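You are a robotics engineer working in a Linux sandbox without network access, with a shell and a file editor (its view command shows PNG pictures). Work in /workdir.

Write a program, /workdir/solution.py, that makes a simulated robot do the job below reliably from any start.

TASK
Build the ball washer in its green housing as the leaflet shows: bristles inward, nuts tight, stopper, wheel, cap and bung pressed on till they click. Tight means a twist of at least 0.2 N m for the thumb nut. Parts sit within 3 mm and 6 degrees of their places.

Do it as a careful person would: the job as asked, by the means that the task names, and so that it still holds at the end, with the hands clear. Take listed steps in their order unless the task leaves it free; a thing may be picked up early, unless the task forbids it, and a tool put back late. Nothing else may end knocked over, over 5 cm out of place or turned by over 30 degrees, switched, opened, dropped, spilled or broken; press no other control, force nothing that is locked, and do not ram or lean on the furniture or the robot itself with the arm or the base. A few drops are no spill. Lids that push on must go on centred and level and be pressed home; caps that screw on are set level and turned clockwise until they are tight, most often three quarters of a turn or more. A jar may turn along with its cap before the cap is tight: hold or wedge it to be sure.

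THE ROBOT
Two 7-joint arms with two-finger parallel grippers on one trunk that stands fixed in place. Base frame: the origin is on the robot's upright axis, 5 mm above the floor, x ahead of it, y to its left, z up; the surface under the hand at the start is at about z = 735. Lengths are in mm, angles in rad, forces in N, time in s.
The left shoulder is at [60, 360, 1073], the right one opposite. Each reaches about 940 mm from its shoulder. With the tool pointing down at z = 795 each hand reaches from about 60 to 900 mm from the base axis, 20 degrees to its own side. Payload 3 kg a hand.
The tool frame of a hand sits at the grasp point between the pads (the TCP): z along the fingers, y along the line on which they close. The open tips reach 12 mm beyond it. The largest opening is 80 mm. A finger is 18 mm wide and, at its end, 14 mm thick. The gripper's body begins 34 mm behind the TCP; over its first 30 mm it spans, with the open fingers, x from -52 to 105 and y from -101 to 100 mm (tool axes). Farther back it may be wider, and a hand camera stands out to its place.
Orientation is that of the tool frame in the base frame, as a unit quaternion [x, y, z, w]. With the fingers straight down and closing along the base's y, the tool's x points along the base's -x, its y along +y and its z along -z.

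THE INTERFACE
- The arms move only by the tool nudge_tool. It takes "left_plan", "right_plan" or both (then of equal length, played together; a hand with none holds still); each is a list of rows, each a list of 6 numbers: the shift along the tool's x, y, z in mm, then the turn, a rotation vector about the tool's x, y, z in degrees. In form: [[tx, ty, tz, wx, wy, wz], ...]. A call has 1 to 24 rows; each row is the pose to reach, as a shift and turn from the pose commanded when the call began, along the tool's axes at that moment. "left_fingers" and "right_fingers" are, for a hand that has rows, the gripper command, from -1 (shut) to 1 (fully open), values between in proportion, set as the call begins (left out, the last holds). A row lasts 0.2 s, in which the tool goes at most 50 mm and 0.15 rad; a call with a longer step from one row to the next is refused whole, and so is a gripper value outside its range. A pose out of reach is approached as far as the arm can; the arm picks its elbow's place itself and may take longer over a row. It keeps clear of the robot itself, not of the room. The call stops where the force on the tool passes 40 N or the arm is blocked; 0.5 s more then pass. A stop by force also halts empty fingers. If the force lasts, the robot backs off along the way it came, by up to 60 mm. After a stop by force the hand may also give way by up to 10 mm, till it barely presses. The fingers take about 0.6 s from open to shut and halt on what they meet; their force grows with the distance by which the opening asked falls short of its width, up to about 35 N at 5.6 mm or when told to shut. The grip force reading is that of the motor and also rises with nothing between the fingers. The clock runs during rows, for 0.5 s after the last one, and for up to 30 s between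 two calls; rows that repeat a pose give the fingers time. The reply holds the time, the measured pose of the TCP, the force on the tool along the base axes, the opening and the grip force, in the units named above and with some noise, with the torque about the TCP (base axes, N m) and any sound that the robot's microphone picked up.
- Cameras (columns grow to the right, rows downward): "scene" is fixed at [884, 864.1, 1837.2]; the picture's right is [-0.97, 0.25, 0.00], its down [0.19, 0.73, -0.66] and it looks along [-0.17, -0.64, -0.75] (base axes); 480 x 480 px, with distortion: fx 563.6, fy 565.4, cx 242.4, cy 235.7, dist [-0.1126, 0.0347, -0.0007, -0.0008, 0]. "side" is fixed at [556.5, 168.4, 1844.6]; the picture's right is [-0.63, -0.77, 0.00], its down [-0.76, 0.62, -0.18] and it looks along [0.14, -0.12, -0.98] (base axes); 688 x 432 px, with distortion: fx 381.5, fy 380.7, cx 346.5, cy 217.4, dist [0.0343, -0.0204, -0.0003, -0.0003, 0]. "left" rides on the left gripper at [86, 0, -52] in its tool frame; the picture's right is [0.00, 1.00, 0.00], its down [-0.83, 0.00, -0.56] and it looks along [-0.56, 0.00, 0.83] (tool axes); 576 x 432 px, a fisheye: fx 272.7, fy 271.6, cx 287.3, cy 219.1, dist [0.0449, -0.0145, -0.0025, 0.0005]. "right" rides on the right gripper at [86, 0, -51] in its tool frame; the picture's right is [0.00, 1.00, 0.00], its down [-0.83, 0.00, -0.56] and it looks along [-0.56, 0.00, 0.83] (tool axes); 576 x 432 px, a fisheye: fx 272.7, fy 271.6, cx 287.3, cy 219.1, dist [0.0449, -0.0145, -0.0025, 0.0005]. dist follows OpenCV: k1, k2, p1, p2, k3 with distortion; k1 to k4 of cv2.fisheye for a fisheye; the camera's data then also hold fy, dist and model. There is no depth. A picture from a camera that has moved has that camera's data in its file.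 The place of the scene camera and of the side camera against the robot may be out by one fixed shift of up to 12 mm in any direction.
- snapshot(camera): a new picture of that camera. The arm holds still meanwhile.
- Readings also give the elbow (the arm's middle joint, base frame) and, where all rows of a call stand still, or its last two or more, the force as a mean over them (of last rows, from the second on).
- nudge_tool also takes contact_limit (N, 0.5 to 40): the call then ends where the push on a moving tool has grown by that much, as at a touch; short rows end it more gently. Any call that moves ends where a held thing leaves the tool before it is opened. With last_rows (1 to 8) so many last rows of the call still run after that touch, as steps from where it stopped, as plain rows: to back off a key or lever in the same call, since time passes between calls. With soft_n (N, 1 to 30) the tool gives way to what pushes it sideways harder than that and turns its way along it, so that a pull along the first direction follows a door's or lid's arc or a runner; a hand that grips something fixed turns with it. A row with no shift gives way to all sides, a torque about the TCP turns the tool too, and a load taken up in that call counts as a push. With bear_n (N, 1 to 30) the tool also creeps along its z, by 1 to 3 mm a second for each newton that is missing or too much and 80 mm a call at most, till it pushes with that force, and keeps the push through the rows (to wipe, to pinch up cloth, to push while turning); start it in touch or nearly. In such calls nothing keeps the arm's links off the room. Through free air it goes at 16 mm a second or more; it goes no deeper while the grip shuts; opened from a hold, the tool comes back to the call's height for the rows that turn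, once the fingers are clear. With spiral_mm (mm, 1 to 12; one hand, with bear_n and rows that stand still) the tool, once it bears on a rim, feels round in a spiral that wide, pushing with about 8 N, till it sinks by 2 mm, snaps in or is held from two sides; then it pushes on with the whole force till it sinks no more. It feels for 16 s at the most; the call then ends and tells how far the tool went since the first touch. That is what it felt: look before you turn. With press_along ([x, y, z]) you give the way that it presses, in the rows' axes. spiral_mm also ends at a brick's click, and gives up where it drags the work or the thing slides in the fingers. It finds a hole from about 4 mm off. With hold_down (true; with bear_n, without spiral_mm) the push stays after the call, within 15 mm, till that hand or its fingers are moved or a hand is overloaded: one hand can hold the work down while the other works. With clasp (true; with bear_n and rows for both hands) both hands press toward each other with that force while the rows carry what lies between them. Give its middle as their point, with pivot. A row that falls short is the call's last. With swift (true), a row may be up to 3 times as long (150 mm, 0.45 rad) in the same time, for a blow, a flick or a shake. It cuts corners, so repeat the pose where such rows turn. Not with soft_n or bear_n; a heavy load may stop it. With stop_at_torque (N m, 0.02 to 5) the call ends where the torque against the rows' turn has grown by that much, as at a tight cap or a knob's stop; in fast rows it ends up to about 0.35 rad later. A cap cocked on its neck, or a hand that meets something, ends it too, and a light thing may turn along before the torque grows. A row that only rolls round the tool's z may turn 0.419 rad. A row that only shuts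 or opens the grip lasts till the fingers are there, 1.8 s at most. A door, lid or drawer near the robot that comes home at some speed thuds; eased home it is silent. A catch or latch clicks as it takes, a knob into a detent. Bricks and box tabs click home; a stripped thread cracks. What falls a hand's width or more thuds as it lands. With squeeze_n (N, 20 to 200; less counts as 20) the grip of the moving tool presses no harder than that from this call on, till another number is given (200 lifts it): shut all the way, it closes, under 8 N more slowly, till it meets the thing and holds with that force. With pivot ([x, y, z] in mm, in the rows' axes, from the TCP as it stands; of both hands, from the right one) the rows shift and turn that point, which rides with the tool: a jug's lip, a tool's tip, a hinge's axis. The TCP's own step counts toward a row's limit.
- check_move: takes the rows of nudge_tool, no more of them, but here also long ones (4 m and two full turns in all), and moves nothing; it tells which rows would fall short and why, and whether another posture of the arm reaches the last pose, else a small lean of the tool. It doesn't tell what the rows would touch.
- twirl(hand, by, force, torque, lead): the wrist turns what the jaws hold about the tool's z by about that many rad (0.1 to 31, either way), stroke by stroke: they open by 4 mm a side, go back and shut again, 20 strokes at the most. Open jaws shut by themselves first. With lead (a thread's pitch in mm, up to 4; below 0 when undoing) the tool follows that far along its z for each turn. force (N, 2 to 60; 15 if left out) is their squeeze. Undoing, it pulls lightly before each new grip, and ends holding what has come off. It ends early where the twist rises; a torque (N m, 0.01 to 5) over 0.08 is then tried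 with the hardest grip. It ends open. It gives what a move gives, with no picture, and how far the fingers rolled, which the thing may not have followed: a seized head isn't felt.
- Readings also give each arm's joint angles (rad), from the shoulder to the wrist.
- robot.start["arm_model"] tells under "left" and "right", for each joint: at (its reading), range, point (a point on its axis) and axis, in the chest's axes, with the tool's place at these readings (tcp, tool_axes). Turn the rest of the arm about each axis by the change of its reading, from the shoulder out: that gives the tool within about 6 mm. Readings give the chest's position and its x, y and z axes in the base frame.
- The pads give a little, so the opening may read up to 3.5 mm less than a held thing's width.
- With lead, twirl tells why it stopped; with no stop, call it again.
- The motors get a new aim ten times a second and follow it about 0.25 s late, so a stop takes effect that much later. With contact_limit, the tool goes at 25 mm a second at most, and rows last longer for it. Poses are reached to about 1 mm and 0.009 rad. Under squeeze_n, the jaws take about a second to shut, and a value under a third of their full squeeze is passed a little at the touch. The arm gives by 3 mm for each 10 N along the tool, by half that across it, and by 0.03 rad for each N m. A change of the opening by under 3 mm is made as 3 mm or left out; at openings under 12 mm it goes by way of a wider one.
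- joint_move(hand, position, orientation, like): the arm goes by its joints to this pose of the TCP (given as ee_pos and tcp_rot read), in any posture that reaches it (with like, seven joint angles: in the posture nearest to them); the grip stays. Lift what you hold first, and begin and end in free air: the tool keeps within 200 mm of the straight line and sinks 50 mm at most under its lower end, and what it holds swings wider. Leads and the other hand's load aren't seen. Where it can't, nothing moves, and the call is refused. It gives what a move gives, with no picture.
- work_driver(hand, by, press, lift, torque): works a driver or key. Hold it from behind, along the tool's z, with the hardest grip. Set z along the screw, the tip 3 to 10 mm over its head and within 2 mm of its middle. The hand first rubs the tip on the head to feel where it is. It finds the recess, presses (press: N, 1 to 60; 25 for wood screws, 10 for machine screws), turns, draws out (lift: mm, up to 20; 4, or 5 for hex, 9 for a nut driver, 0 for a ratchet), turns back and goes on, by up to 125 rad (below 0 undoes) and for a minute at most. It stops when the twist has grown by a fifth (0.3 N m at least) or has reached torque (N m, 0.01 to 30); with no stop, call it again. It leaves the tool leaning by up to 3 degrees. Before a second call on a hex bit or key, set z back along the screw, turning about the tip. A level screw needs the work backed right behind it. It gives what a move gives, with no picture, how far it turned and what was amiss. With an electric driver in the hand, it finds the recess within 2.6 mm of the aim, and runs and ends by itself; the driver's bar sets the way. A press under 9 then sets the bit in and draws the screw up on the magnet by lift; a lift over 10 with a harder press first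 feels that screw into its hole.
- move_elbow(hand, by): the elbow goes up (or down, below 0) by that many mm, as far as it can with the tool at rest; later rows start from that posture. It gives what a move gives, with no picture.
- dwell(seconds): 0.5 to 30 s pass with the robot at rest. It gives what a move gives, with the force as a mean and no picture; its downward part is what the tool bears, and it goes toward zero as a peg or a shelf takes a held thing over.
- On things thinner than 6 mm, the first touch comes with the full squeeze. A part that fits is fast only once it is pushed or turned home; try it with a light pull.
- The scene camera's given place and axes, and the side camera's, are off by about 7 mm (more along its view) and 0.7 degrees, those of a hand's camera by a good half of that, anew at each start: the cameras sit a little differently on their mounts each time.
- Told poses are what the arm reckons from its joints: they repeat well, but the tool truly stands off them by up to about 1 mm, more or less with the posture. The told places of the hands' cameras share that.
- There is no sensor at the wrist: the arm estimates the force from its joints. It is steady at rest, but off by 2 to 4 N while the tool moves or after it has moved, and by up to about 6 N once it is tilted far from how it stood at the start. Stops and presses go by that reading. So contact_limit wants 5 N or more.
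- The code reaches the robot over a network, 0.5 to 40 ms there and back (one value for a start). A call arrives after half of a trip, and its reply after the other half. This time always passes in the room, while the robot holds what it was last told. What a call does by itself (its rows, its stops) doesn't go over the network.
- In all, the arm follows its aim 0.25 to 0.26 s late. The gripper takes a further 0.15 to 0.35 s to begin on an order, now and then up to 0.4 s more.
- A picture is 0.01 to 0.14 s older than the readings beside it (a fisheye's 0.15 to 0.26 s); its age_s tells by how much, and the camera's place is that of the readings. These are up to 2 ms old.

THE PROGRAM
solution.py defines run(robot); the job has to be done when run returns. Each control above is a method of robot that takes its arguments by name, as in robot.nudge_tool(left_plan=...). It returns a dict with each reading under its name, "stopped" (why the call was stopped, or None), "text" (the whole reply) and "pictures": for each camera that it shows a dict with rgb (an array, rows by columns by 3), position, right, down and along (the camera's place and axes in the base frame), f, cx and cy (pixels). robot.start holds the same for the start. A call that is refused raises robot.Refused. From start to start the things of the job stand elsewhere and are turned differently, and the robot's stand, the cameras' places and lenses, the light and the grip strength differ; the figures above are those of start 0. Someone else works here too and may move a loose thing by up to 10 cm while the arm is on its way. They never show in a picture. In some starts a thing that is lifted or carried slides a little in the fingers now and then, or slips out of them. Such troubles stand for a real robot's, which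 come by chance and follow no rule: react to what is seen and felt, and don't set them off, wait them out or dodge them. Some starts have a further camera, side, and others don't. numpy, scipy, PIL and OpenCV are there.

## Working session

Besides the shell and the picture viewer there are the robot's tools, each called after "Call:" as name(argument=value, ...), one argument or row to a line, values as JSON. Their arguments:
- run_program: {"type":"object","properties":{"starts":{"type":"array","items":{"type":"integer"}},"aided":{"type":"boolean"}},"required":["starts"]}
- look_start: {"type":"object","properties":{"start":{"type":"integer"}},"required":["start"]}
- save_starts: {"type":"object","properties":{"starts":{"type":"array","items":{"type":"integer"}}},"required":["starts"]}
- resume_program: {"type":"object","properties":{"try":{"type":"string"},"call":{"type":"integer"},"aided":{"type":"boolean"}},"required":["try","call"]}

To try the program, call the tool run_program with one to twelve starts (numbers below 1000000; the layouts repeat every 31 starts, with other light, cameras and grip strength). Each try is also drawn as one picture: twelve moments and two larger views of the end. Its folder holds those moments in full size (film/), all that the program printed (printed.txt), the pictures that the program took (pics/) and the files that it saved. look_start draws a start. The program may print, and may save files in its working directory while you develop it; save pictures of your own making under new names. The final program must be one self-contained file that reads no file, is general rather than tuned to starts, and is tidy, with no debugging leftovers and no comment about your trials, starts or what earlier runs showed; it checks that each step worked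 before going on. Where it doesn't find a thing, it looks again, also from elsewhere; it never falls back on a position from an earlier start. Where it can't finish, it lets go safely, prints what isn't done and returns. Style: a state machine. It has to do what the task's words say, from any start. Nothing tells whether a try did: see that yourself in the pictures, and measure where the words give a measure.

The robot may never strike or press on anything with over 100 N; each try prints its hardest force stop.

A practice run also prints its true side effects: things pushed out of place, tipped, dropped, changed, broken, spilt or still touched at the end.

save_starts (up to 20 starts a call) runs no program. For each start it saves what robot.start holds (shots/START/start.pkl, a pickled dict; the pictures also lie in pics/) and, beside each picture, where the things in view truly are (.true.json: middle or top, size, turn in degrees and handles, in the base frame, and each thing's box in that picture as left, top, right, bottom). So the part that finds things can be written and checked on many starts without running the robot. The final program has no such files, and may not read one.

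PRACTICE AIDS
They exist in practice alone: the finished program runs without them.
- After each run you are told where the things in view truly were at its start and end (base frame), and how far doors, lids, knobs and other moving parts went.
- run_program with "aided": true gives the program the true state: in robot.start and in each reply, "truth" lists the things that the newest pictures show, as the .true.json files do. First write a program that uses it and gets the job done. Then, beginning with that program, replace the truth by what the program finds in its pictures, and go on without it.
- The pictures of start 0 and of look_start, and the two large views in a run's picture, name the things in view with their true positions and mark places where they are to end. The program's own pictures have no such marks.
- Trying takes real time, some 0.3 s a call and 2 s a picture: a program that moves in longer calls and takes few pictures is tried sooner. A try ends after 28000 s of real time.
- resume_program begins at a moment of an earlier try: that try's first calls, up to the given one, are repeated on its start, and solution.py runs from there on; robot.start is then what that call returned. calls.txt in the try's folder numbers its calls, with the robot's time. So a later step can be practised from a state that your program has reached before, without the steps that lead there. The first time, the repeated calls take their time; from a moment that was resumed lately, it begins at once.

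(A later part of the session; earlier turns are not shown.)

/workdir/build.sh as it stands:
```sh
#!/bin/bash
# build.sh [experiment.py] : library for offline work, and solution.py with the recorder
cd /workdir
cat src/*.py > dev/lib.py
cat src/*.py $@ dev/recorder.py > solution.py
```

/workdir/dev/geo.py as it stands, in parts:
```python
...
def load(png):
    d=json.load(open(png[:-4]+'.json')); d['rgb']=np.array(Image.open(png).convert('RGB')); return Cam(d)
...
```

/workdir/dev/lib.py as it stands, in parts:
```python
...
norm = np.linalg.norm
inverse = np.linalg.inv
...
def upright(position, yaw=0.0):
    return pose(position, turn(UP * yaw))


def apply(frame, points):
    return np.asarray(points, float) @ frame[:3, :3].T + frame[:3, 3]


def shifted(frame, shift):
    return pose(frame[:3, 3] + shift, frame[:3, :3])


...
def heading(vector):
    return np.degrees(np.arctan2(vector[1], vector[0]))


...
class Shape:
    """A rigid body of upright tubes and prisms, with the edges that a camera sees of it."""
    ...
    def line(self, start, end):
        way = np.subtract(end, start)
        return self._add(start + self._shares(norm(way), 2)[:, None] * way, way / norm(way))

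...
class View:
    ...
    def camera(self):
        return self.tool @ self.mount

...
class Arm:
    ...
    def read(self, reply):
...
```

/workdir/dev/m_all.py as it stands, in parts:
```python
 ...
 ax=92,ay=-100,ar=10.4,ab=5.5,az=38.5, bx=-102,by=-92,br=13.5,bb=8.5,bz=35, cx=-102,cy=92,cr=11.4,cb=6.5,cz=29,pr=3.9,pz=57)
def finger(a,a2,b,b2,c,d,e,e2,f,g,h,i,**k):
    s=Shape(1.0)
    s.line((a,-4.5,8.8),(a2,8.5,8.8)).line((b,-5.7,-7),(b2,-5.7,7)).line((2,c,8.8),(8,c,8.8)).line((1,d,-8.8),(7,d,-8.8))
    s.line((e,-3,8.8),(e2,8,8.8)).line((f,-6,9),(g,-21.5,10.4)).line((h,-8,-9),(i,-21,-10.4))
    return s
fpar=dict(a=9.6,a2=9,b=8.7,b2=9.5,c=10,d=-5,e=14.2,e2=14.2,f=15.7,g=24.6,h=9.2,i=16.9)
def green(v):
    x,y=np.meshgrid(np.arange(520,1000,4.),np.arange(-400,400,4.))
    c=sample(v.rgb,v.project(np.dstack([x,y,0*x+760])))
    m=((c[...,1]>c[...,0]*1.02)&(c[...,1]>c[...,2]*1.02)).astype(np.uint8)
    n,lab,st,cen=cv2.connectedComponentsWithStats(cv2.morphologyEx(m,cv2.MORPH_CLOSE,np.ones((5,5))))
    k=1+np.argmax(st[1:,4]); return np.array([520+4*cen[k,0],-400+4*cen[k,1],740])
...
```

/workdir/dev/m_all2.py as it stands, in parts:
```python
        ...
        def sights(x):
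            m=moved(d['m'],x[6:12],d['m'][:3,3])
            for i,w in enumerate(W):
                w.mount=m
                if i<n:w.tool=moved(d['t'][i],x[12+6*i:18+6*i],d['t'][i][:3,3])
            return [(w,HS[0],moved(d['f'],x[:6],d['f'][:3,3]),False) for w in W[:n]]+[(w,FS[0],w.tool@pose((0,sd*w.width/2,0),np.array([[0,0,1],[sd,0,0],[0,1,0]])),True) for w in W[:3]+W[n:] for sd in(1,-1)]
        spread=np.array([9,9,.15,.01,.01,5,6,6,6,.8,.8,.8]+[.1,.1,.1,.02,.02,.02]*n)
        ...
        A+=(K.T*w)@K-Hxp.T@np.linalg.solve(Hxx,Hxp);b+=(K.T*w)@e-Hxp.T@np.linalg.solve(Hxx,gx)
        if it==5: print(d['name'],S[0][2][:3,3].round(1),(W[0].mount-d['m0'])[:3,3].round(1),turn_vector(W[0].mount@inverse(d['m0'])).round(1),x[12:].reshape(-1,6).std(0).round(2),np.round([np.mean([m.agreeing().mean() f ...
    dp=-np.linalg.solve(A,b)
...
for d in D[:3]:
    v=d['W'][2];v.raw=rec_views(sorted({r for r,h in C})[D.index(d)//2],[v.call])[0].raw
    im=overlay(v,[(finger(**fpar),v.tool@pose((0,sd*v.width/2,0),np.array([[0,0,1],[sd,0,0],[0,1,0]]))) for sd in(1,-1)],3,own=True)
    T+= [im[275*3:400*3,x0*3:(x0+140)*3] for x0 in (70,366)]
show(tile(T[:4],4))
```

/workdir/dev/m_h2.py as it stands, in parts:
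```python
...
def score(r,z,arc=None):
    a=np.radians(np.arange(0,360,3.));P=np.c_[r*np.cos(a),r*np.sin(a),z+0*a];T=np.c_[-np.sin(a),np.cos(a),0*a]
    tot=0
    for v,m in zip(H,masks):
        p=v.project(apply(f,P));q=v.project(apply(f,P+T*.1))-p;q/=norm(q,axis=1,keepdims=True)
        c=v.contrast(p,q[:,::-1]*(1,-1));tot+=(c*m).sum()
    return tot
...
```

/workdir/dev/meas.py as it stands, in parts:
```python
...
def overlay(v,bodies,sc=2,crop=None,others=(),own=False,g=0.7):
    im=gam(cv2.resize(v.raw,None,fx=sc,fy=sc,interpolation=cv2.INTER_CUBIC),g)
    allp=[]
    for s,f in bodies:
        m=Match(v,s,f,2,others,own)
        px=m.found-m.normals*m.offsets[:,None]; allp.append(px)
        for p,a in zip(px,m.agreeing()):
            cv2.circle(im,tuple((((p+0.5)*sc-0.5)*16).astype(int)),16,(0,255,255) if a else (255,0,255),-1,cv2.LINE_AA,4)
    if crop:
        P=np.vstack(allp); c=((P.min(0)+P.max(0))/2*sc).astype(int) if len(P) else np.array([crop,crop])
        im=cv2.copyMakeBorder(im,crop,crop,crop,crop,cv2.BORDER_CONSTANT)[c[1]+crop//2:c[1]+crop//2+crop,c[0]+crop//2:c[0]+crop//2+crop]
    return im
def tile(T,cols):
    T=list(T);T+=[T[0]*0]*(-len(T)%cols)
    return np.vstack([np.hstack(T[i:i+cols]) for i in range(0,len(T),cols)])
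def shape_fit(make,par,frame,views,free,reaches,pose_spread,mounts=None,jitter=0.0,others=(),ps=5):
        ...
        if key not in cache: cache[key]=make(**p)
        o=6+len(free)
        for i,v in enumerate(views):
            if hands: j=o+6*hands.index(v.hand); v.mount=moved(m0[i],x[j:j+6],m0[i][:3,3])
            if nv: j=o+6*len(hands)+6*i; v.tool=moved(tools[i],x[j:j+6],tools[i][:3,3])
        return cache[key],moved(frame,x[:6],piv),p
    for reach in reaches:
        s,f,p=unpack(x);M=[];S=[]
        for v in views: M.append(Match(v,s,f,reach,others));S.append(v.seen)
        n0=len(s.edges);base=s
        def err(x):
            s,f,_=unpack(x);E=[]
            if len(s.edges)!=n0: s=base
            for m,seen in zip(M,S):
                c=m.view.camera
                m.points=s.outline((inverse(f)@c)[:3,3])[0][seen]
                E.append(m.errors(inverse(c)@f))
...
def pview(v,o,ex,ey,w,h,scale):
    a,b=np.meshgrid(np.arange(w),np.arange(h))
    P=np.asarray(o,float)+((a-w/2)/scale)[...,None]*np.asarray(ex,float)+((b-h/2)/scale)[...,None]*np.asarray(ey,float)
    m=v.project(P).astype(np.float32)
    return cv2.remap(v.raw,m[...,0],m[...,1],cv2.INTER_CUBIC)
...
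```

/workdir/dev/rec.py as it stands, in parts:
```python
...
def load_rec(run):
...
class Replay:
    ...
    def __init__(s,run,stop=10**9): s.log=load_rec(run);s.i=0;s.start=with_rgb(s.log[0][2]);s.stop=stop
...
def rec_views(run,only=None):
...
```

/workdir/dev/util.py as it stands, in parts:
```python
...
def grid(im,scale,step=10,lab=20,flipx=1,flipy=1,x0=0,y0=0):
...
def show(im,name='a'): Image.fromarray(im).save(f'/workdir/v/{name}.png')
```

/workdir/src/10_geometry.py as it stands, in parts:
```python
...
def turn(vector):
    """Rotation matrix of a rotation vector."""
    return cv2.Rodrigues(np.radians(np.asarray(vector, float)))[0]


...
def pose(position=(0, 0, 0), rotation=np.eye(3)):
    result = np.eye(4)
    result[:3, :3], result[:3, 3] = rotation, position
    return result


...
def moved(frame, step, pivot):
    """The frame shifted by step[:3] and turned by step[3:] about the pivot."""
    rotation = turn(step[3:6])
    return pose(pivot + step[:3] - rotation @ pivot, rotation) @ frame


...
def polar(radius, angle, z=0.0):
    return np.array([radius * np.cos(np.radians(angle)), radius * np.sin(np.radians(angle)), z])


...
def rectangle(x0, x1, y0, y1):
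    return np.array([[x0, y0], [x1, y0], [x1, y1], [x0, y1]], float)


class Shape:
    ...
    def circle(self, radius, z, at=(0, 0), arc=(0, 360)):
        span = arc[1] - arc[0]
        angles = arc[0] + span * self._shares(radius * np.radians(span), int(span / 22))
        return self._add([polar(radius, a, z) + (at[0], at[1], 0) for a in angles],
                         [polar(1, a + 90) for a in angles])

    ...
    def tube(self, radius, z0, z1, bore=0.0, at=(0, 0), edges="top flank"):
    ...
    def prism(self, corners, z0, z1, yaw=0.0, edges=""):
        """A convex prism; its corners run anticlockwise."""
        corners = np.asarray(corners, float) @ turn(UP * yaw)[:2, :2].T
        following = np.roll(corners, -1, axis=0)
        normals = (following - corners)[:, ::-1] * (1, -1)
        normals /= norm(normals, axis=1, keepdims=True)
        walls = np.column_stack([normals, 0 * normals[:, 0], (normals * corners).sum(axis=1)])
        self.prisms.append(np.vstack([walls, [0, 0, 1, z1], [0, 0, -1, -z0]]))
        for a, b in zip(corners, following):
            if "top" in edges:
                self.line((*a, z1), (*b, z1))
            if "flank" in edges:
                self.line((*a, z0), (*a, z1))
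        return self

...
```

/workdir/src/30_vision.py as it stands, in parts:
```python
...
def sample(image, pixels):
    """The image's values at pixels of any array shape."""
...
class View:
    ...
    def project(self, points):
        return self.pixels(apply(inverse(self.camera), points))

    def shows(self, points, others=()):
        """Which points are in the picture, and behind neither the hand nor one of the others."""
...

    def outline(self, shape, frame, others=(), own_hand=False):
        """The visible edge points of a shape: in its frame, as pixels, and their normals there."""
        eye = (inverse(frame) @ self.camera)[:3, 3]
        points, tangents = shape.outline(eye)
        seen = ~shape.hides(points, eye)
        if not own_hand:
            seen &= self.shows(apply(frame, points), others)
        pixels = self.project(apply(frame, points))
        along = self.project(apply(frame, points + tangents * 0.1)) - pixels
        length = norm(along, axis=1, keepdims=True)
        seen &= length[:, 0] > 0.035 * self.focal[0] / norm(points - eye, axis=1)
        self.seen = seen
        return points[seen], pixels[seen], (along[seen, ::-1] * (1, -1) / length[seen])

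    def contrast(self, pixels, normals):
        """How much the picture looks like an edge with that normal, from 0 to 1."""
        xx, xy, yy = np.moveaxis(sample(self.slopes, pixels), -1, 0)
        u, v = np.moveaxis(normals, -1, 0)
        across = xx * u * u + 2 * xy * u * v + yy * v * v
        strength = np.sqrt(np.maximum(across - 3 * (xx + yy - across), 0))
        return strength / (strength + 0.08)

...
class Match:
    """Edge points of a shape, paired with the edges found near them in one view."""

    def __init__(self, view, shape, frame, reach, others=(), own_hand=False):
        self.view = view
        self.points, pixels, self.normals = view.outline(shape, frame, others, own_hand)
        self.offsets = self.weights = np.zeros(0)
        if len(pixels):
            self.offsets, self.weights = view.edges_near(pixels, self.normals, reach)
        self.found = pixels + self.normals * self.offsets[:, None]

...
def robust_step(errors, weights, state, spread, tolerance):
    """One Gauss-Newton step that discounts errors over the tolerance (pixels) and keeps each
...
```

View /workdir/v/a.png

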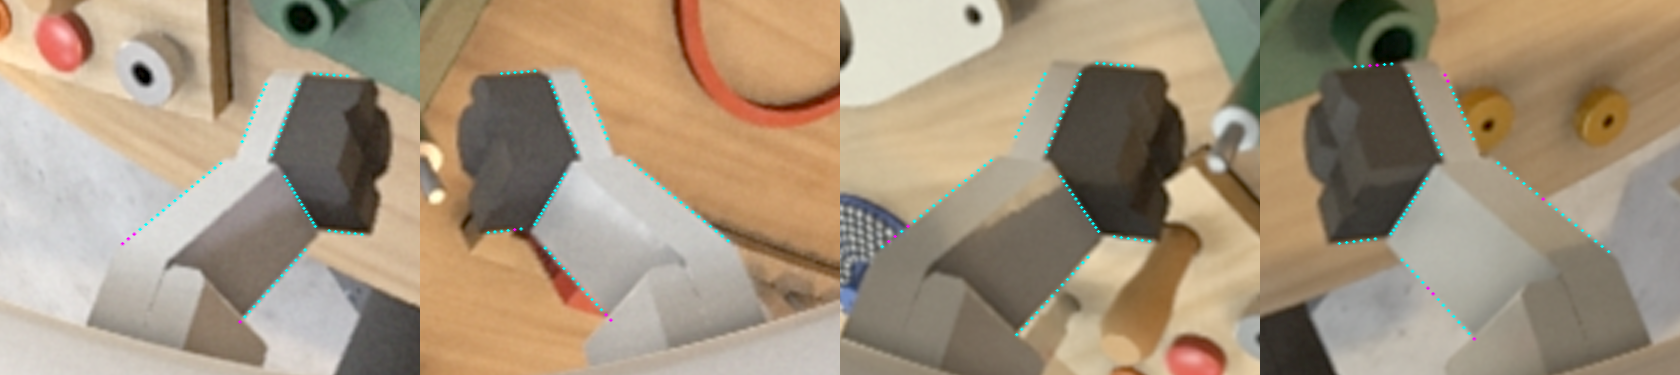

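```bash
cd /workdir/dev && python - <<'E'
s=open('m_all.py').read()
a=s.index('def finger(');b=s.index('def green')
s=s[:a]+'''def finger(a,p,q,z0,z1,e,f,g,h,i,r,t,**k):
    s=Shape(1.0)
    s.line((a,-3,q),(a,9,q)).line((a,z0,-7),(a,z0,7)).line((2,z1,q),(8,z1,q)).line((1,z0,p),(7,z0,p))
    s.line((e,-2,q),(e,9,q)).line((f,-5,r),(g,-20,r+1.4)).line((h,-7,t),(i,-20,t-1.4))
    return s
fpar=dict(a=9.2,p=-9.8,q=8.8,z0=-4.4,z1=10,e=14.2,f=15.2,g=23.7,h=8.6,i=16.3,r=9,t=-9)
'''+s[b:]
open('m_all.py','w').write(s)
E
sed -i "s/v=d\['W'\]\[2\];/v=d['W'][-2];/; s/for x0 in (70,366)/for x0 in (140,290)/" m_all2.py; python m_all2.py | tail -5
```

```text
8_start7right [736.8 178.1 740.8] [-0.5 -2.   9.2] [-0.2 -0.4 -0.1] [0.04 0.11 0.06 0.01 0.   0.01] [0.78 0.72 0.39]
8_start7left [737.4 178.3 740.8] [-3.8 -5.4  4.7] [ 0.4  0.6 -0.1] [0.1  0.11 0.06 0.01 0.01 0.  ] [0.79 0.79 0.31]
8_start8right [746.8 170.2 742.1] [-0.1 -0.3  1.4] [ 0.1 -0.1 -0.1] [0.05 0.07 0.04 0.01 0.01 0.01] [0.81 0.76 0.32]
8_start8left [747.3 170.2 742.4] [-1.7 -0.9  9.5] [0.4 0.5 0.1] [0.1  0.06 0.06 0.01 0.01 0.01] [0.79 0.78 0.34]
{'x0': -124.48, 'x1': 118.56, 'y0': -121.47, 'y1': 121.33, 't': 7.73, 'ro': 77.57, 'ri': 73.67, 'zw': 65.31, 'zo': 64.04, 'rf': 87.95, 'zf': 50.18, 'sr': 98.9, 'sa': 115.03, 'sp': 6.81, 'zs': 80.02, 'st': 2.81, 'zt': 98.0, 'ax': 91.84, 'ay': -99.89, 'ar': 10.26, 'ab': 5.42, 'az': 38.65, 'bx': -101.9, 'by': -91.81, 'br': 13.4, 'bb': 8.5, 'bz': 34.57, 'cx': -101.83, 'cy': 92.05, 'cr': 11.32, 'cb': 6.44, 'cz': 28.57, 'pr': 3.85, 'pz': 57.0} {'a': 8.16, 'p': -8.51, 'q': 10.31, 'z0': -4.62, 'z1': 9.32, 'e': 13.06, 'f': 15.09, 'g': 23.63, 'h': 8.82, 'i': 16.54, 'r': 9.15, 't': -9.01}
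```

View /workdir/v/a.png

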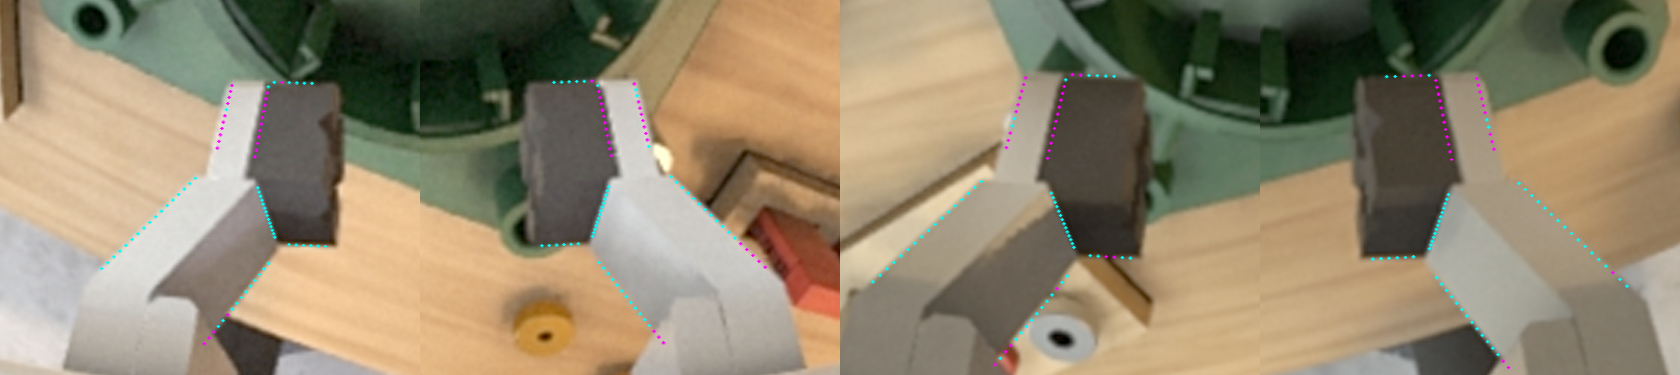

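```bash
cd /workdir/dev && python - <<'E'
s=open('m_all.py').read()
a=s.index('def finger(');b=s.index('def green')
s=s[:a]+'''def finger(a,b,p,q,z0,z1,e,f,g,h,i,r,t,**k):
    s=Shape(1.0)
    s.line((a,-4,q),(a,9,q)).line((b,z0,-7),(b,z0,7)).line((2,z1,q),(8,z1,q)).line((1,z0,p),(7,z0,p))
    s.line((e,-3,q),(e,9,q)).line((f,-6,r),(g,-20,r+1.4)).line((h,-7,t),(i,-20,t-1.4))
    return s
fpar=dict(a=9.3,b=8,p=-8.8,q=8.8,z0=-5,z1=10,e=14.2,f=15.7,g=23.7,h=8.6,i=16.3,r=9,t=-9)
'''+s[b:]
open('m_all.py','w').write(s)
E
sed -i "s/np.mean(\[m.agreeing().mean() for m in M\[n:\]\]),/*[m.agreeing().mean() for m in M[n::2]],/" m_all2.py; python m_all2.py | tail -5;  sed -i "s/W\[:3\]+W\[n:\]/W[:3]+W[n:n+1]*3/" m_all2.py; python m_all2.py | tail -5
```

```text
8_start7right [736.8 178.1 740.8] [-0.5 -2.   9.2] [-0.2 -0.4 -0.1] [0.05 0.11 0.06 0.01 0.   0.01] [0.78 0.89 0.95 0.98 0.73 0.18 0.38]
8_start7left [737.4 178.3 740.8] [-3.8 -5.5  4.7] [ 0.4  0.6 -0.1] [0.11 0.1  0.06 0.01 0.01 0.  ] [0.79 0.99 0.98 0.98 0.96 0.15 0.3 ]
8_start8right [746.8 170.2 742.1] [-0.1 -0.3  1.4] [ 0.1 -0.1 -0.1] [0.05 0.07 0.04 0.01 0.01 0.01] [0.81 0.9  0.98 0.95 0.8  0.24 0.31]
8_start8left [747.3 170.2 742.5] [-1.8 -0.9  9.5] [0.4 0.5 0.1] [0.1  0.06 0.07 0.01 0.01 0.01] [0.79 0.95 0.99 0.95 0.91 0.16 0.33]
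{'x0': -124.48, 'x1': 118.56, 'y0': -121.47, 'y1': 121.33, 't': 7.73, 'ro': 77.57, 'ri': 73.67, 'zw': 65.31, 'zo': 64.04, 'rf': 87.96, 'zf': 50.18, 'sr': 98.9, 'sa': 115.03, 'sp': 6.81, 'zs': 80.02, 'st': 2.81, 'zt': 98.0, 'ax': 91.85, 'ay': -99.89, 'ar': 10.26, 'ab': 5.42, 'az': 38.65, 'bx': -101.9, 'by': -91.81, 'br': 13.4, 'bb': 8.5, 'bz': 34.58, 'cx': -101.82, 'cy': 92.05, 'cr': 11.32, 'cb': 6.44, 'cz': 28.57, 'pr': 3.85, 'pz': 57.0} {'a': 9.36, 'b': 7.92, 'p': -8.03, 'q': 8.47, 'z0': -4.86, 'z1': 10.74, 'e': 14.31, 'f': 14.92, 'g': 22.78, 'h': 8.82, 'i': 16.54, 'r': 9.9, 't': -9.01}
8_start7right [736.8 178.1 740.8] [-0.5 -2.   9.2] [-0.2 -0.4 -0.1] [0.04 0.11 0.06 0.01 0.   0.01] [0.78 0.87 0.95 0.99 0.94 0.94 0.94 0.37]
8_start7left [737.4 178.3 740.8] [-3.8 -5.5  4.7] [ 0.4  0.6 -0.1] [0.11 0.1  0.06 0.01 0.01 0.  ] [0.79 0.99 0.98 0.98 0.94 0.94 0.94 0.28]
8_start8right [746.8 170.2 742.1] [-0.1 -0.2  1.4] [ 0.1 -0.1 -0.1] [0.05 0.06 0.04 0.01 0.01 0.01] [0.81 0.91 0.98 0.95 0.91 0.91 0.91 0.29]
8_start8left [747.3 170.2 742.5] [-1.7 -0.9  9.5] [0.4 0.5 0.1] [0.1  0.06 0.07 0.01 0.01 0.01] [0.79 0.96 0.99 0.93 0.93 0.93 0.93 0.3 ]
{'x0': -124.48, 'x1': 118.56, 'y0': -121.48, 'y1': 121.33, 't': 7.73, 'ro': 77.57, 'ri': 73.67, 'zw': 65.31, 'zo': 64.04, 'rf': 87.96, 'zf': 50.18, 'sr': 98.9, 'sa': 115.03, 'sp': 6.81, 'zs': 80.02, 'st': 2.81, 'zt': 98.0, 'ax': 91.85, 'ay': -99.89, 'ar': 10.26, 'ab': 5.42, 'az': 38.65, 'bx': -101.9, 'by': -91.81, 'br': 13.4, 'bb': 8.5, 'bz': 34.58, 'cx': -101.82, 'cy': 92.05, 'cr': 11.32, 'cb': 6.44, 'cz': 28.57, 'pr': 3.85, 'pz': 57.0} {'a': 9.39, 'b': 7.93, 'p': -8.04, 'q': 8.4, 'z0': -4.86, 'z1': 10.78, 'e': 14.38, 'f': 16.5, 'g': 24.36, 'h': 9.11, 'i': 16.75, 'r': 8.45, 't': -9.37}
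```

```bash
cd /workdir && cat dev/m_parts.py | head -40; cat > src/20_models.py <<'E'

# ----------------------------------------------------------------------------------------------
# The hand, the housing and the parts
# ----------------------------------------------------------------------------------------------

CAMERA_AXES = turn((0, -34.2, 0)) @ turn((0, 0, 90))
IMAGE_CIRCLE = 1.06

# A finger's x runs outward from its pad, its y toward its tip and its z toward the camera.
FINGER = (Shape(3.0).prism(rectangle(0, 14.4, -5.5, 12), -8.8, 8.8, edges="top foot flank")
          .prism([(8, -5), (18, -24), (26.5, -24), (15.8, -5)], -10, 10, edges="top foot")
          .prism(rectangle(13, 26.5, -40, -23), -10.5, 10.5, edges="flank"))
FINGER_MARKS = (Shape(1.0).line((9.39, -4, 8.4), (9.39, 9, 8.4))
                .line((14.38, -3, 8.4), (14.38, 9, 8.4))
                .line((2, 10.78, 8.4), (8, 10.78, 8.4))
                .line((7.93, -4.86, -7), (7.93, -4.86, 7))
                .line((1, -4.86, -8.04), (7, -4.86, -8.04))
                .line((16.5, -6, 8.45), (24.36, -20, 9.85))
                .line((9.11, -7, -9.37), (16.75, -20, -10.77)))
PALM = (Shape(12.0).prism(rectangle(-21, 21, -101, 101), -55, -34, edges="top")
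        .prism(rectangle(-30, 30, -101, 101), -100, -55, edges="top")
        .prism(rectangle(-52, -21, -18, 18), -80, -38, edges="top flank")
        .prism(rectangle(60, 110, -20, 20), -85, -38, edges="top flank")
        .prism(rectangle(30, 85, -15, 15), -110, -60))


def finger_frames(width):
    return [pose((0, side * width / 2, 0), np.array([[0, 0, 1], [side, 0, 0], [0, 1, 0]]))
            for side in (1, -1)]


def hand_bodies(tool, width):
    return [(PALM, tool)] + [(FINGER, tool @ frame) for frame in finger_frames(width)]


STUDS = [polar(98.9, angle) for angle in (0, 115, -115)]
POST_SOCKET, GROOVE_SOCKET, DRAIN = (91.85, -99.9), (-101.9, -91.8), (-101.8, 92.05)
FILL_HOLE = (-50.0, 0.0)


def housing_shape():
    """The housing's x points from its label to the lone stud."""
    shape = Shape(3.0).prism(rectangle(-124.5, 118.55, -121.4, 121.4), 0, 7.75)
    for z in (0, 7.75):
        for x in (-124.5, 118.55):
            shape.line((x, -106, z), (x, 106, z))
        for y in (-121.4, 121.4):
            shape.line((-106, y, z), (106, y, z))
    shape.tube(77.57, 8, 64.05, 73.67, edges="").circle(73.67, 65.3).circle(77.57, 64.05)
    shape.tube(87.95, 46.2, 50.2, 77.5, edges="").circle(87.95, 50.2)
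    shape.tube(3.85, 8, 57, edges="flank")
    for stud in STUDS:
        shape.tube(6.8, 8, 80, at=stud).tube(2.8, 80, 98, at=stud, edges="flank")
    return (shape.tube(10.26, 8, 38.65, 5.42, POST_SOCKET).tube(13.4, 8, 34.6, 8.5, GROOVE_SOCKET)
            .tube(11.3, 8, 28.6, 6.44, DRAIN))


HOUSING = housing_shape()
E
python - <<'E'
s=open('/workdir/src/10_geometry.py').read()
s=s.replace('''                self.line((*a, z1), (*b, z1))
''','''                self.line((*a, z1), (*b, z1))
            if "foot" in edges:
                self.line((*a, z0), (*b, z0))
''')
open('/workdir/src/10_geometry.py','w').write(s)
E
./build.sh exp/survey.py; cd dev; cat >> m_all2.py <<'E'
pickle.dump({k:(moved(d['f'],d['x'][:6],d['f'][:3,3]),d['W'][0].mount) for k,d in zip([(r,h) for r in sorted({r for r,h in C}) for h in('right','left')],D)},open('cal_all2.pkl','wb'))
E
python m_all2.py >/dev/null; cat > t1.py <<'E'
from rec import *
C=pickle.load(open('cal_all2.pkl','rb'))
T=[]
for run in ('/workdir/runs/007_start30','/workdir/runs/008_start8'):
    V=rec_views(run);t=[t for t in load_rec(run)[0][2]['truth'] if t['name']=='washer cover'][0];print(t)
    v=V[18];v.mount=C[run,'left'][1]
    yaw=t['turn']+90 if 'turn' in t else t['yaw']+90
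    c=np.array(t['middle'])-polar(12.5,yaw);c[2]=C[run,'left'][0][2,3]+25.5
    T.append(grid(pview(v,c,polar(1,yaw),polar(1,yaw-90),720,660,3),3,flipy=-1))
show(tile(T,2))
E
python t1.py
```

```text
from meas import *
V=views005()
T=[]
def go(name,make,par,xy,idx,yaw=0,z=0,fix=(),sc=4,ys=0.01,reach=(5,4,3,3,2,2,2)):
    print('==',name)
    s,f,p=shape_fit(make,par,upright((*xy,750.2+z),yaw),[V[i] for i in idx],[k for k in par if k not in fix],reach,[5,5,0.01,.01,.01,ys],ps=2,jitter=0.15)
    T.append(overlay(V[idx[0]],[(s,f)],sc,480)); return f
go('nut',lambda r,z0,z1,b,h:Shape(1.5).tube(r,z0,z1,b,edges='top foot flank').tube(h,0,z0,edges='flank'),dict(r=13,z0=4,z1=14,b=3.3,h=7),(528,-235),[10,11,14,17])
go('wheel',lambda r,z0,z1,b,h:Shape(1.5).tube(r,z0,z1,b,edges='top foot flank').tube(h,0,z0,edges='flank'),dict(r=30,z0=14,z1=28,b=7,h=12),(530.5,-401.6),[12,13,11,17,18])
go('rotor',lambda r,z0,z1,h,c:Shape(1.5).tube(r,0,z0).tube(h,z0,z1-2,edges='flank').circle(c,z1),dict(r=18,z0=33,z1=88,h=5,c=3.5),(730,-435),[20,21,18,25,15,14],sc=2.2)
go('stopper',lambda r,z0,z1,h:Shape(1.5).tube(r,z0-2,z0,edges='top').tube(h,z0,z1),dict(r=26,z0=9,z1=25,h=11),(927.5,-405),[24,23,25,20])
go('ring',lambda r,b,z:Shape(3).tube(r,0,z,b,edges='top foot').circle(b,0),dict(r=87,b=79.5,z=9),(769,-281),[22,23,21,14,15,25,20],sc=1.5)
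go('floor',lambda r,z0,z1,b,h:Shape(1.5).tube(r,0,z0,edges='foot').tube(h,10,z1,b),dict(r=53,z0=4,z1=28,b=4.3,h=13),(629,386),[36,35,33,34,31],sc=2.2)
go('bung',lambda r,z0,z1,h,zb:Shape(1.5).tube(r,zb,z0,edges='top foot').tube(h,z0,z1),dict(r=11.5,zb=18,z0=21,z1=38,h=8),(623,261.3),[33,31,32,34,35,36])
go('cap',lambda r,z0,z1:Shape(1.5).tube(r,z0,z1,edges='top foot flank').tube(9,z1,z1+3,edges=''),dict(r=13,z0=18,z1=27),(624.5,216.5),[33,31,32,34,35,36])
go('bush',lambda r,z0,z1,b:Shape(1.5).tube(r,z0,z1,b,edges='top foot flank'),dict(r=14,z0=21,z1=33,b=5.5),(628,168),[33,31,32,34,1,27])
go('post',lambda r,z0,h,c,z1,s:Shape(1.5).tube(s,18,35,edges='flank').tube(h,35,90,edges='flank').tube(r,z0-3,z0,edges='top').circle(c,z1),dict(r=12,z0=100,h=7,c=6,z1=105,s=5),(672,254),[31,33,32,34,36],sc=3)
go('groove',lambda r,h,c,z1:Shape(1.5).tube(h,18,42,edges='flank').tube(r,62,76,edges='flank').circle(c,z1),dict(r=10.5,h=8,c=7,z1=83),(677,179),[31,33,32,34,36,1],sc=3)
def cover(z,zb,rb,bb,fx,fr,sr,sa,hr,sk,a,b,c,d):
    s=Shape(2).tube(rb,z,zb,bb).circle(fr,z,(fx,0)).tube(sk,0,z,edges='foot')
    for k in (0,sa,-sa): s.circle(hr,z,polar(sr,k))
    return s
fc=go('cover',cover,dict(z=30,zb=43,rb=17,bb=10,fx=-50,fr=22.5,sr=99.2,sa=115,hr=4,sk=87,a=0,b=0,c=0,d=0),(817,264),[37,38,31,32,39,1,27],-6,sc=1.8,ys=3,fix='abcd',reach=(8,6,5,4,3,3,2,2))
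def brush(x0,w,z0,z1,xp):
    return Shape(2).prism(rectangle(x0,0,-w,w),z0,z1,edges='top flank').prism(rectangle(xp,0,-w,w),13,z0,edges='flank').prism(rectangle(-14,0,-10,10),13,z0-2).line((x0,-w,z0),(x0,w,z0))
go('brush',brush,dict(x0=-11,w=15,z0=50,z1=64,xp=-5),(636,-247.5),[14,15,16,17,19,22],-4,5,ys=3)
go('brush',brush,dict(x0=-11,w=15,z0=50,z1=64,xp=-5),(623,-435.5),[18,13,20,21,12,15],-4,5,ys=3,sc=3)
go('brush',brush,dict(x0=-11,w=15,z0=50,z1=64,xp=-5),(633,-294.5),[15,14,16,17,19,22],-4,5,ys=3,sc=3)
def rack(w,l,z): return Shape(3).prism(rectangle(-w,w,-l,l),0,z,edges='top')
go('rack',rack,dict(w=18,l=149,z=18),(624.5,-317.5),[14,15,16,17,19,18,21,12],-4,0,ys=3,sc=1,reach=(8,6,5,4,3,3,2,2))
f=upright((749,-10.75,750.2),-5.53)
a=grid(gam(pview(V[1],apply(f,(0,66,56)),-f[:3,1],-f[:3,0],480,480,10),0.5),10,2,10,flipx=-1,flipy=-1,x0=66)
b=grid(gam(pview(V[5],apply(f,(0,66,56)),-f[:3,1],-f[:3,0],480,480,10),0.4),10,2,10,flipx=-1,flipy=-1,x0=66)
c=grid(pview(V[37],apply(fc,(10,-50,30)),fc[:3,0],-fc[:3,1],960,480,4.4),4.4,5,20,flipy=-1,x0=10,y0=-50)
show(np.vstack([tile(T,4),np.hstack([a,b,c])]))
{'name': 'washer cover', 'centre': [907.0, 281.0, 758.0], 'size': [205.0, 199.0, 43.0], 'yaw': -84.0, 'tilt': 0, 'foot_top_z': [737.0, 780.0]}/workdir/dev/m_all2.py:39: RuntimeWarning: Mean of empty slice.
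  if it==5: print(d['name'],S[0][2][:3,3].round(1),(W[0].mount-d['m0'])[:3,3].round(1),turn_vector(W[0].mount@inverse(d['m0'])).round(1),x[12:].reshape(-1,6).std(0).round(2),np.round([np.mean([m.agreeing().mean() for m in M[:n]]),*[m.agreeing().mean() for m in M[n::2]],np.median(np.abs(e))],2))
numpy/_core/_methods.py:144: RuntimeWarning: invalid value encountered in scalar divide
  ret = ret.dtype.type(ret / rcount)
Traceback (most recent call last):
  File "/workdir/dev/t1.py", line 8, in <module>
    c=np.array(t['middle'])-polar(12.5,yaw);c[2]=C[run,'left'][0][2,3]+25.5
               ~^^^^^^^^^^
KeyError: 'middle'
```

```bash
cd /workdir && python - <<'E'
s=open('src/20_models.py').read()
a=s.index('PALM = ');b=s.index('\n\ndef finger_frames')
s=s[:a]+'''PALM = (Shape(12.0).prism(rectangle(-24, 24, -101, 101), -55, -34, edges="top")
        .prism(rectangle(-31, 31, -101, 101), -100, -55, edges="top")
        .prism(rectangle(-52, -21, -18, 18), -80, -38, edges="top flank"))
CAMERA_BODY = (Shape(12.0).prism(rectangle(60, 110, -20, 20), -85, -38, edges="top flank")
               .prism(rectangle(30, 85, -15, 15), -110, -60))
'''+s[b:]
open('src/20_models.py','w').write(s)
E
./build.sh exp/survey.py; cd dev; python m_all2.py | tail -3 | cut -c1-150; sed -i "s/'middle'/'centre'/" t1.py; python t1.py; python - <<'E'
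from rec import *
for t in load_rec('007_start30')[0][2]['truth']: print(t['name'],t['size'],np.array(t['foot_top_z'])-737)
E
```

```text
8_start8right [746.8 170.2 742.1] [-0.1 -0.2  1.4] [ 0.1 -0.1 -0.1] [0.05 0.06 0.04 0.01 0.01 0.01] [0.81 0.91 0.98 0.95 0.91 0.91 0.91 0.29]
8_start8left [747.3 170.2 742.5] [-1.7 -0.9  9.5] [0.4 0.5 0.1] [0.1  0.06 0.07 0.01 0.01 0.01] [0.79 0.96 0.99 0.93 0.93 0.93 0.93 0.3 ]
{'x0': -124.48, 'x1': 118.56, 'y0': -121.47, 'y1': 121.33, 't': 7.74, 'ro': 77.57, 'ri': 73.67, 'zw': 65.31, 'zo': 64.04, 'rf': 87.96, 'zf': 50.18, 's
{'name': 'washer cover', 'centre': [907.0, 281.0, 758.0], 'size': [205.0, 199.0, 43.0], 'yaw': -84.0, 'tilt': 0, 'foot_top_z': [737.0, 780.0]}
{'name': 'washer cover', 'centre': [765.0, 480.0, 764.0], 'size': [205.0, 199.0, 43.0], 'yaw': -82.0, 'tilt': 0, 'foot_top_z': [742.0, 785.0]}
floor brush [106.0, 106.0, 28.0] [ 0. 28.]
stiff brush [30.0, 14.0, 64.0] [ 5. 69.]
soft brush [30.0, 14.0, 64.0] [ 5. 69.]
stiff brush [30.0, 14.0, 64.0] [ 5. 69.]
soft brush [30.0, 14.0, 64.0] [ 5. 69.]
stiff brush [30.0, 14.0, 64.0] [ 5. 69.]
soft brush [30.0, 14.0, 64.0] [ 5. 69.]
rotor brush [36.0, 36.0, 88.0] [ 0. 88.]
seal ring [174.0, 174.0, 9.0] [0. 9.]
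washer cover [205.0, 199.0, 43.0] [ 0. 43.]
bearing bush [28.0, 28.0, 28.0] [ 5. 33.]
towel post [24.0, 24.0, 100.0] [  5. 105.]
groove brush [21.0, 21.0, 78.0] [ 5. 83.]
thumb nut [26.0, 26.0, 14.0] [ 0. 14.]
thumb nut [26.0, 26.0, 14.0] [ 0. 14.]
thumb nut [26.0, 26.0, 14.0] [ 0. 14.]
```

View /workdir/v/a.png

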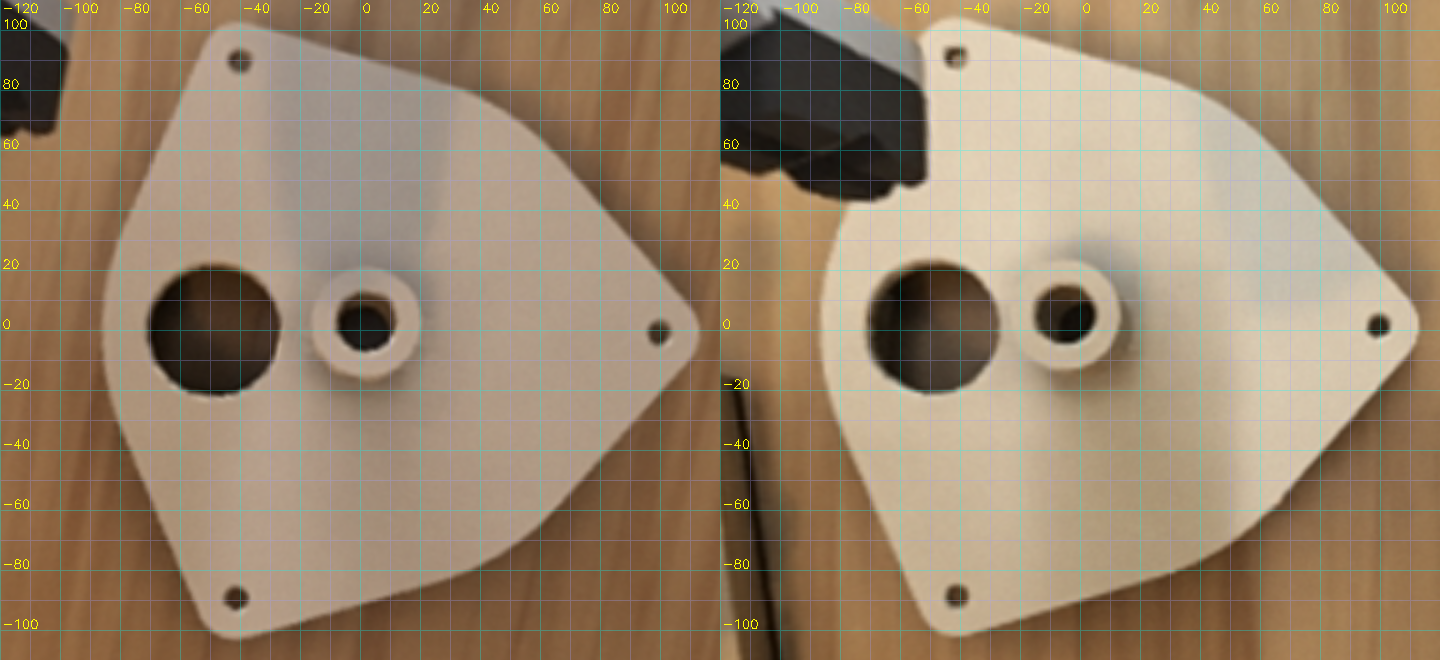

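```bash
cd /workdir && cat >> src/20_models.py <<'E'
RACK = Shape(4.0).prism(rectangle(-22, 22, -145, 145), 0, 18.3, edges="top")


def cover_shape():
    shape = Shape().tube(17, 25.5, 42, 9.2).tube(87, 0, 21, 78.5, edges="foot")
    shape.circle(22, 25.5, FILL_HOLE)
    corners = []
    for stud, following in ((STUDS[0], 115), (STUDS[1], 245), (STUDS[2], 0)):
        angle = heading(stud)
        ear = [stud + polar(13, angle + aside, 25.5) for aside in (-41.6, 0, 41.6)]
        before, after = polar(87, angle - 41.6, 25.5), polar(87, angle + 41.6, 25.5)
        shape.line(before, ear[0]).line(ear[2], after).circle(3.8, 25.5, stud)
        shape.circle(13, 25.5, stud, (angle - 41.6, angle + 41.6))
        shape.circle(87, 25.5, arc=(angle + 41.6, following - 41.6))
        corners += [before, *ear, after, polar(87, (angle + following) / 2)]
    return shape.prism(np.array(corners)[:, :2], 21, 25.5)


def brush_shape():
    """A brush's bristles point along -x; its origin lies under the middle of its head."""
    return (Shape(1.5).prism(rectangle(-5.7, 5.7, -15, 15), 50, 64, edges="top flank")
            .prism(rectangle(0.7, 5.7, -15, 15), 0, 50, edges="foot flank")
            .prism(rectangle(-8.3, 0.7, -10, 10), 4, 48).line((-5.7, -15, 50), (-5.7, 15, 50)))


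SHAPES = {
    "floor": Shape(1.5).tube(52.8, 0, 4, edges="foot").tube(12.8, 11, 28, 4.2),
    "red": brush_shape(), "white": brush_shape(),
    "ring": Shape(3.0).tube(86.6, 0, 8.5, 78.5, edges="top foot").circle(78.5, 0),
    "rotor": Shape(1.5).tube(18, 0, 33.3, edges="top").tube(5, 33.3, 86, edges="flank").circle(3.4, 88),
    "cover": cover_shape(),
    "nut": Shape(1.5).tube(13, 4, 13.3, 3.25, edges="top foot flank").tube(7, 0, 4, edges="flank"),
    "stopper": Shape(1.5).tube(26, 6, 8.6, edges="top").tube(11, 8.6, 25).tube(21.5, 0, 6, edges="foot"),
    "bush": Shape(1.5).tube(13.7, 17.5, 27.5, 5.2, edges="top foot flank").tube(8.8, 0, 17.5, edges="flank"),
    "wheel": Shape(1.5).tube(29.5, 15, 29.5, 6.5, edges="top foot flank").tube(11.7, 0, 15, edges="flank"),
    "groove": Shape(1.5).tube(7.9, 0, 37, edges="flank").tube(10.4, 57, 71, edges="flank").circle(6.9, 77.5),
    "post": Shape(1.5).tube(4.8, 0, 30, edges="flank").tube(6.8, 30, 85, edges="flank").tube(12, 92, 94.6, edges="top").circle(6, 100),
    "bung": Shape(1.5).tube(6, 0, 14, edges="flank").tube(11.4, 14, 17, edges="top foot").tube(7.8, 17, 33.4),
    "cap": Shape(1.5).tube(5.5, 0, 13.7, edges="flank").tube(13, 13.7, 22.5, edges="top foot flank").tube(9, 22.5, 25.5, edges=""),
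}
E
python - <<'E'
s=open('src/30_vision.py').read()
s+='''
def refine(sights, spread, reaches):
    """The state at which the shapes lie on their edges, and the matches that it rests on.

    sights(state) lists view, shape, its frame, and the bodies that may hide it."""
    state = np.zeros(len(spread))
    for reach in reaches:
        matches = [Match(*sight, reach) for sight in sights(state)]

        def errors(trial):
            return np.concatenate([match.errors(inverse(view.camera) @ frame)
                                   for match, (view, _, frame, _) in zip(matches, sights(trial))])

        weights = np.concatenate([match.weights for match in matches])
        state = robust_step(errors, weights, state, spread, max(0.7, reach / 3))
    return state


def support(views, shape, frame, others=()):
    """The share of a shape's visible edges that the pictures bear out."""
    agreeing = np.concatenate([Match(view, shape, frame, others, 2).agreeing() for view in views])
    return agreeing.sum() / (len(agreeing) + 10)


def fit(views, shape, frame, spread, reaches=(4, 3, 2, 2), others=(), about=None):
    """The frame that fits best; it may shift along and turn about the axes of `about`."""
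    about = frame if about is None else about
    within = inverse(about) @ frame

    def placed(state):
        return about @ pose(state[:3], turn(state[3:])) @ within

    return placed(refine(lambda state: [(view, shape, placed(state), others) for view in views],
                         np.maximum(spread, 1e-3), reaches))


def lattice(reach, step, heights=(0,)):
    line = np.arange(-np.ceil(reach / step), np.ceil(reach / step) + 1) * step
    return np.stack(np.meshgrid(line, line, heights), axis=-1).reshape(-1, 3)


def edge_scores(view, shape, frame, shifts, others=()):
    """How well a shape lies on edges after each of many small shifts."""
    points, _, normals = view.outline(shape, frame, others)
    if len(points) < 12:
        return np.zeros(len(shifts))
    some = slice(None, None, len(points) // 80 + 1)
    pixels = view.project(apply(frame, points[some]) + shifts[:, None])
    return view.contrast(pixels, normals[some]).mean(axis=1) * len(points) / (len(points) + 10)


def best_shift(views, shape, frames, shifts, others=()):
    """The best of the frames after the best of the shifts, and its score."""
    scores = np.mean([[edge_scores(view, shape, frame, shifts, others) for frame in frames]
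                      for view in views], axis=0)
    which, shift = np.unravel_index(np.argmax(scores), scores.shape)
    return shifted(frames[which], shifts[shift]), scores.max()
'''
s=s.replace('''    def outline(self, shape, frame, others=(), own_hand=False):''','''    def outline(self, shape, frame, others=()):''').replace("if not own_hand:","if shape is not FINGER_MARKS:")
s=s.replace("def __init__(self, view, shape, frame, reach, others=(), own_hand=False):","def __init__(self, view, shape, frame, others, reach):").replace("view.outline(shape, frame, others, own_hand)","view.outline(shape, frame, others)")
open('src/30_vision.py','w').write(s)
s=open('dev/meas.py').read()
s=s.replace("Match(v,s,f,2,others,own)","Match(v,s,f,others,2)").replace("Match(v,s,f,reach,others)","Match(v,s,f,others,reach)")
open('dev/meas.py','w').write(s)
E
./build.sh exp/survey.py; cd dev; cat > m_col.py <<'E'
from rec import *
C=pickle.load(open('cal_all2.pkl','rb'))
N={'floor brush':'floor','stiff brush':'red','soft brush':'white','rotor brush':'rotor','seal ring':'ring','washer cover':'cover','bearing bush':'bush','towel post':'post','groove brush':'groove','thumb nut':'nut'}
SP=dict(floor=(8.5,28),red=(3,64),white=(3,64),rotor=(12,33),ring=(82.5,8.5),cover=(13,42),bush=(9.5,27.5),post=(6,98),groove=(5,76),nut=(8.5,13),stopper=(17,8.6),wheel=(18,29.5),cap=(7,25),bung=(4.5,33),housing=(90,8))
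ST={k:[] for k in SP};P={};SU={k:[] for k in SP};TB=[]
def code(c): l=np.log(c+8.);return np.stack([l.mean(-1),l[...,0]-l[...,1],l[...,1]-l[...,2]],-1)
for run in sorted({r for r,h in C}):
    V=rec_views(run);H=C[run,'left'][0];z=(H[2,3]+C[run,'right'][0][2,3])/2
    for v in V:
        v.mount=C[run,v.hand][1];c=code(v.rgb[20:280:4,60:520:4].reshape(-1,3));c=c[(c[:,1]>.1)&(c[:,1]<.55)&(c[:,2]>.22)&(c[:,2]<.8)];v.tb=np.median(c,0);TB.append(v.tb)
    T=[(N[t['name']],upright((*t['centre'][:2],z+(5 if N[t['name']] in('red','white','bush','post','groove') else 0)),t['yaw']+90)) for t in load_rec(run)[0][2]['truth']]
    b=[f for k,f in T if k=='bush'][0];T+=[('cap',b@pose((0,47,0))),('bung',b@pose((0,92,0)))]
    for k,v,test in(('stopper',V[9],lambda c:-c[...,2]-c[...,1]),('wheel',V[1],lambda c:-c[...,0]-3*abs(c[...,1]-.15))):
        G=apply(H,(120 if k=='stopper' else -170,-420,0))+lattice(130,4);ring=np.array([polar(SP[k][0],a,SP[k][1]) for a in range(0,360,45)])
        sc=np.median(test(code(sample(v.rgb,v.project(G[:,None]+ring)))),1)-np.max(test(code(sample(v.rgb,v.project(G[:,None]+ring*(2.6,2.6,1))))),1)*.5-9*~v.shows(G);T.append((k,upright(G[np.argmax(sc)])))
    P[run]=[]
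    for k,f in T+[('housing',H)]:
        ring=np.array([polar(SP[k][0],a,SP[k][1]) for a in range(0,360,45)])
        W=[v for v in V if v.width>70 and v.shows(apply(f,ring)).all() and norm(v.camera[:3,3]-f[:3,3])<400]
        if not W: print('none',k);continue
        s=SHAPES.get(k,HOUSING);oth=[(Shape().tube(60,0,13.4),f)] if f[2,3]>z+3 else []
        f,_=best_shift(W[:3],s,[f],lattice(9,1.5),oth);f=fit(W,s,f,[3,3,.3,0,0,2*(k in('red','white','cover'))],others=oth);P[run].append((k,f))
        for v in W: ST[k].append(np.median(code(sample(v.rgb,v.project(apply(f,ring)))),0)-v.tb);SU[k].append((support([v],s,f,oth),best_shift([v],s,[f],lattice(1,1),oth)[1]))
pickle.dump(P,open('parts_all.pkl','wb'))
print('table',np.percentile(TB,(1,50,99),axis=0).T.round(2).tolist())
for k in SP: print(k,len(ST[k]),np.percentile(ST[k],(2,50,98),axis=0).T.round(2).tolist(),np.percentile(SU[k],(5,50),axis=0).T.round(2).tolist())
E
time python m_col.py
```

```text
table [[4.37, 4.8, 5.08], [0.18, 0.3, 0.44], [0.29, 0.41, 0.52]]
floor 40 [[-0.47, -0.21, 0.04], [-0.64, -0.53, -0.42], [-0.94, -0.81, -0.67]] [[0.69, 0.76], [0.55, 0.59]]
red 180 [[-0.49, -0.21, -0.03], [0.41, 0.68, 0.92], [-0.42, -0.12, 0.02]] [[0.45, 0.7], [0.39, 0.51]]
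white 126 [[0.28, 0.47, 0.59], [-0.3, -0.18, -0.12], [-0.46, -0.26, -0.15]] [[0.5, 0.64], [0.38, 0.46]]
rotor 42 [[-0.24, -0.07, 0.14], [-0.08, -0.02, 0.02], [0.44, 0.63, 0.91]] [[0.66, 0.81], [0.47, 0.55]]
ring 49 [[-0.53, -0.38, -0.31], [0.52, 0.62, 0.68], [-0.14, 0.02, 0.1]] [[0.85, 0.94], [0.63, 0.66]]
cover 47 [[0.24, 0.42, 0.62], [-0.24, -0.17, -0.12], [-0.31, -0.22, -0.18]] [[0.75, 0.87], [0.62, 0.68]]
bush 76 [[-0.15, 0.27, 0.7], [-0.36, -0.25, -0.04], [-0.47, -0.36, -0.1]] [[0.41, 0.69], [0.35, 0.5]]
post 39 [[-0.19, 0.16, 0.42], [-0.29, -0.21, -0.07], [-0.4, -0.31, -0.15]] [[0.54, 0.75], [0.39, 0.5]]
groove 82 [[-0.16, 0.03, 0.31], [-0.15, 0.03, 0.09], [-0.28, 0.01, 0.12]] [[0.39, 0.67], [0.33, 0.47]]
nut 173 [[-0.61, -0.11, 0.69], [-0.32, 0.04, 0.23], [-0.29, 0.5, 0.82]] [[0.56, 0.74], [0.42, 0.5]]
stopper 30 [[-0.49, -0.37, -0.14], [-0.64, -0.5, -0.21], [-0.91, -0.85, -0.57]] [[0.66, 0.83], [0.54, 0.59]]
wheel 29 [[-0.82, -0.54, -0.01], [-0.27, -0.09, -0.02], [-0.43, -0.21, -0.04]] [[0.25, 0.71], [0.21, 0.57]]
cap 69 [[-0.57, -0.22, 0.32], [0.05, 0.7, 0.9], [-0.44, -0.19, -0.03]] [[0.32, 0.7], [0.27, 0.51]]
bung 50 [[-0.5, -0.2, 0.21], [-0.24, 0.43, 0.53], [-0.36, 0.5, 0.64]] [[0.25, 0.61], [0.2, 0.48]]
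housing 88 [[-1.45, -1.11, -0.72], [-0.68, -0.58, -0.49], [-0.16, -0.04, 0.04]] [[0.6, 0.76], [0.52, 0.59]]
real	0m23.294s
user	0m23.159s
sys	0m0.275s
```

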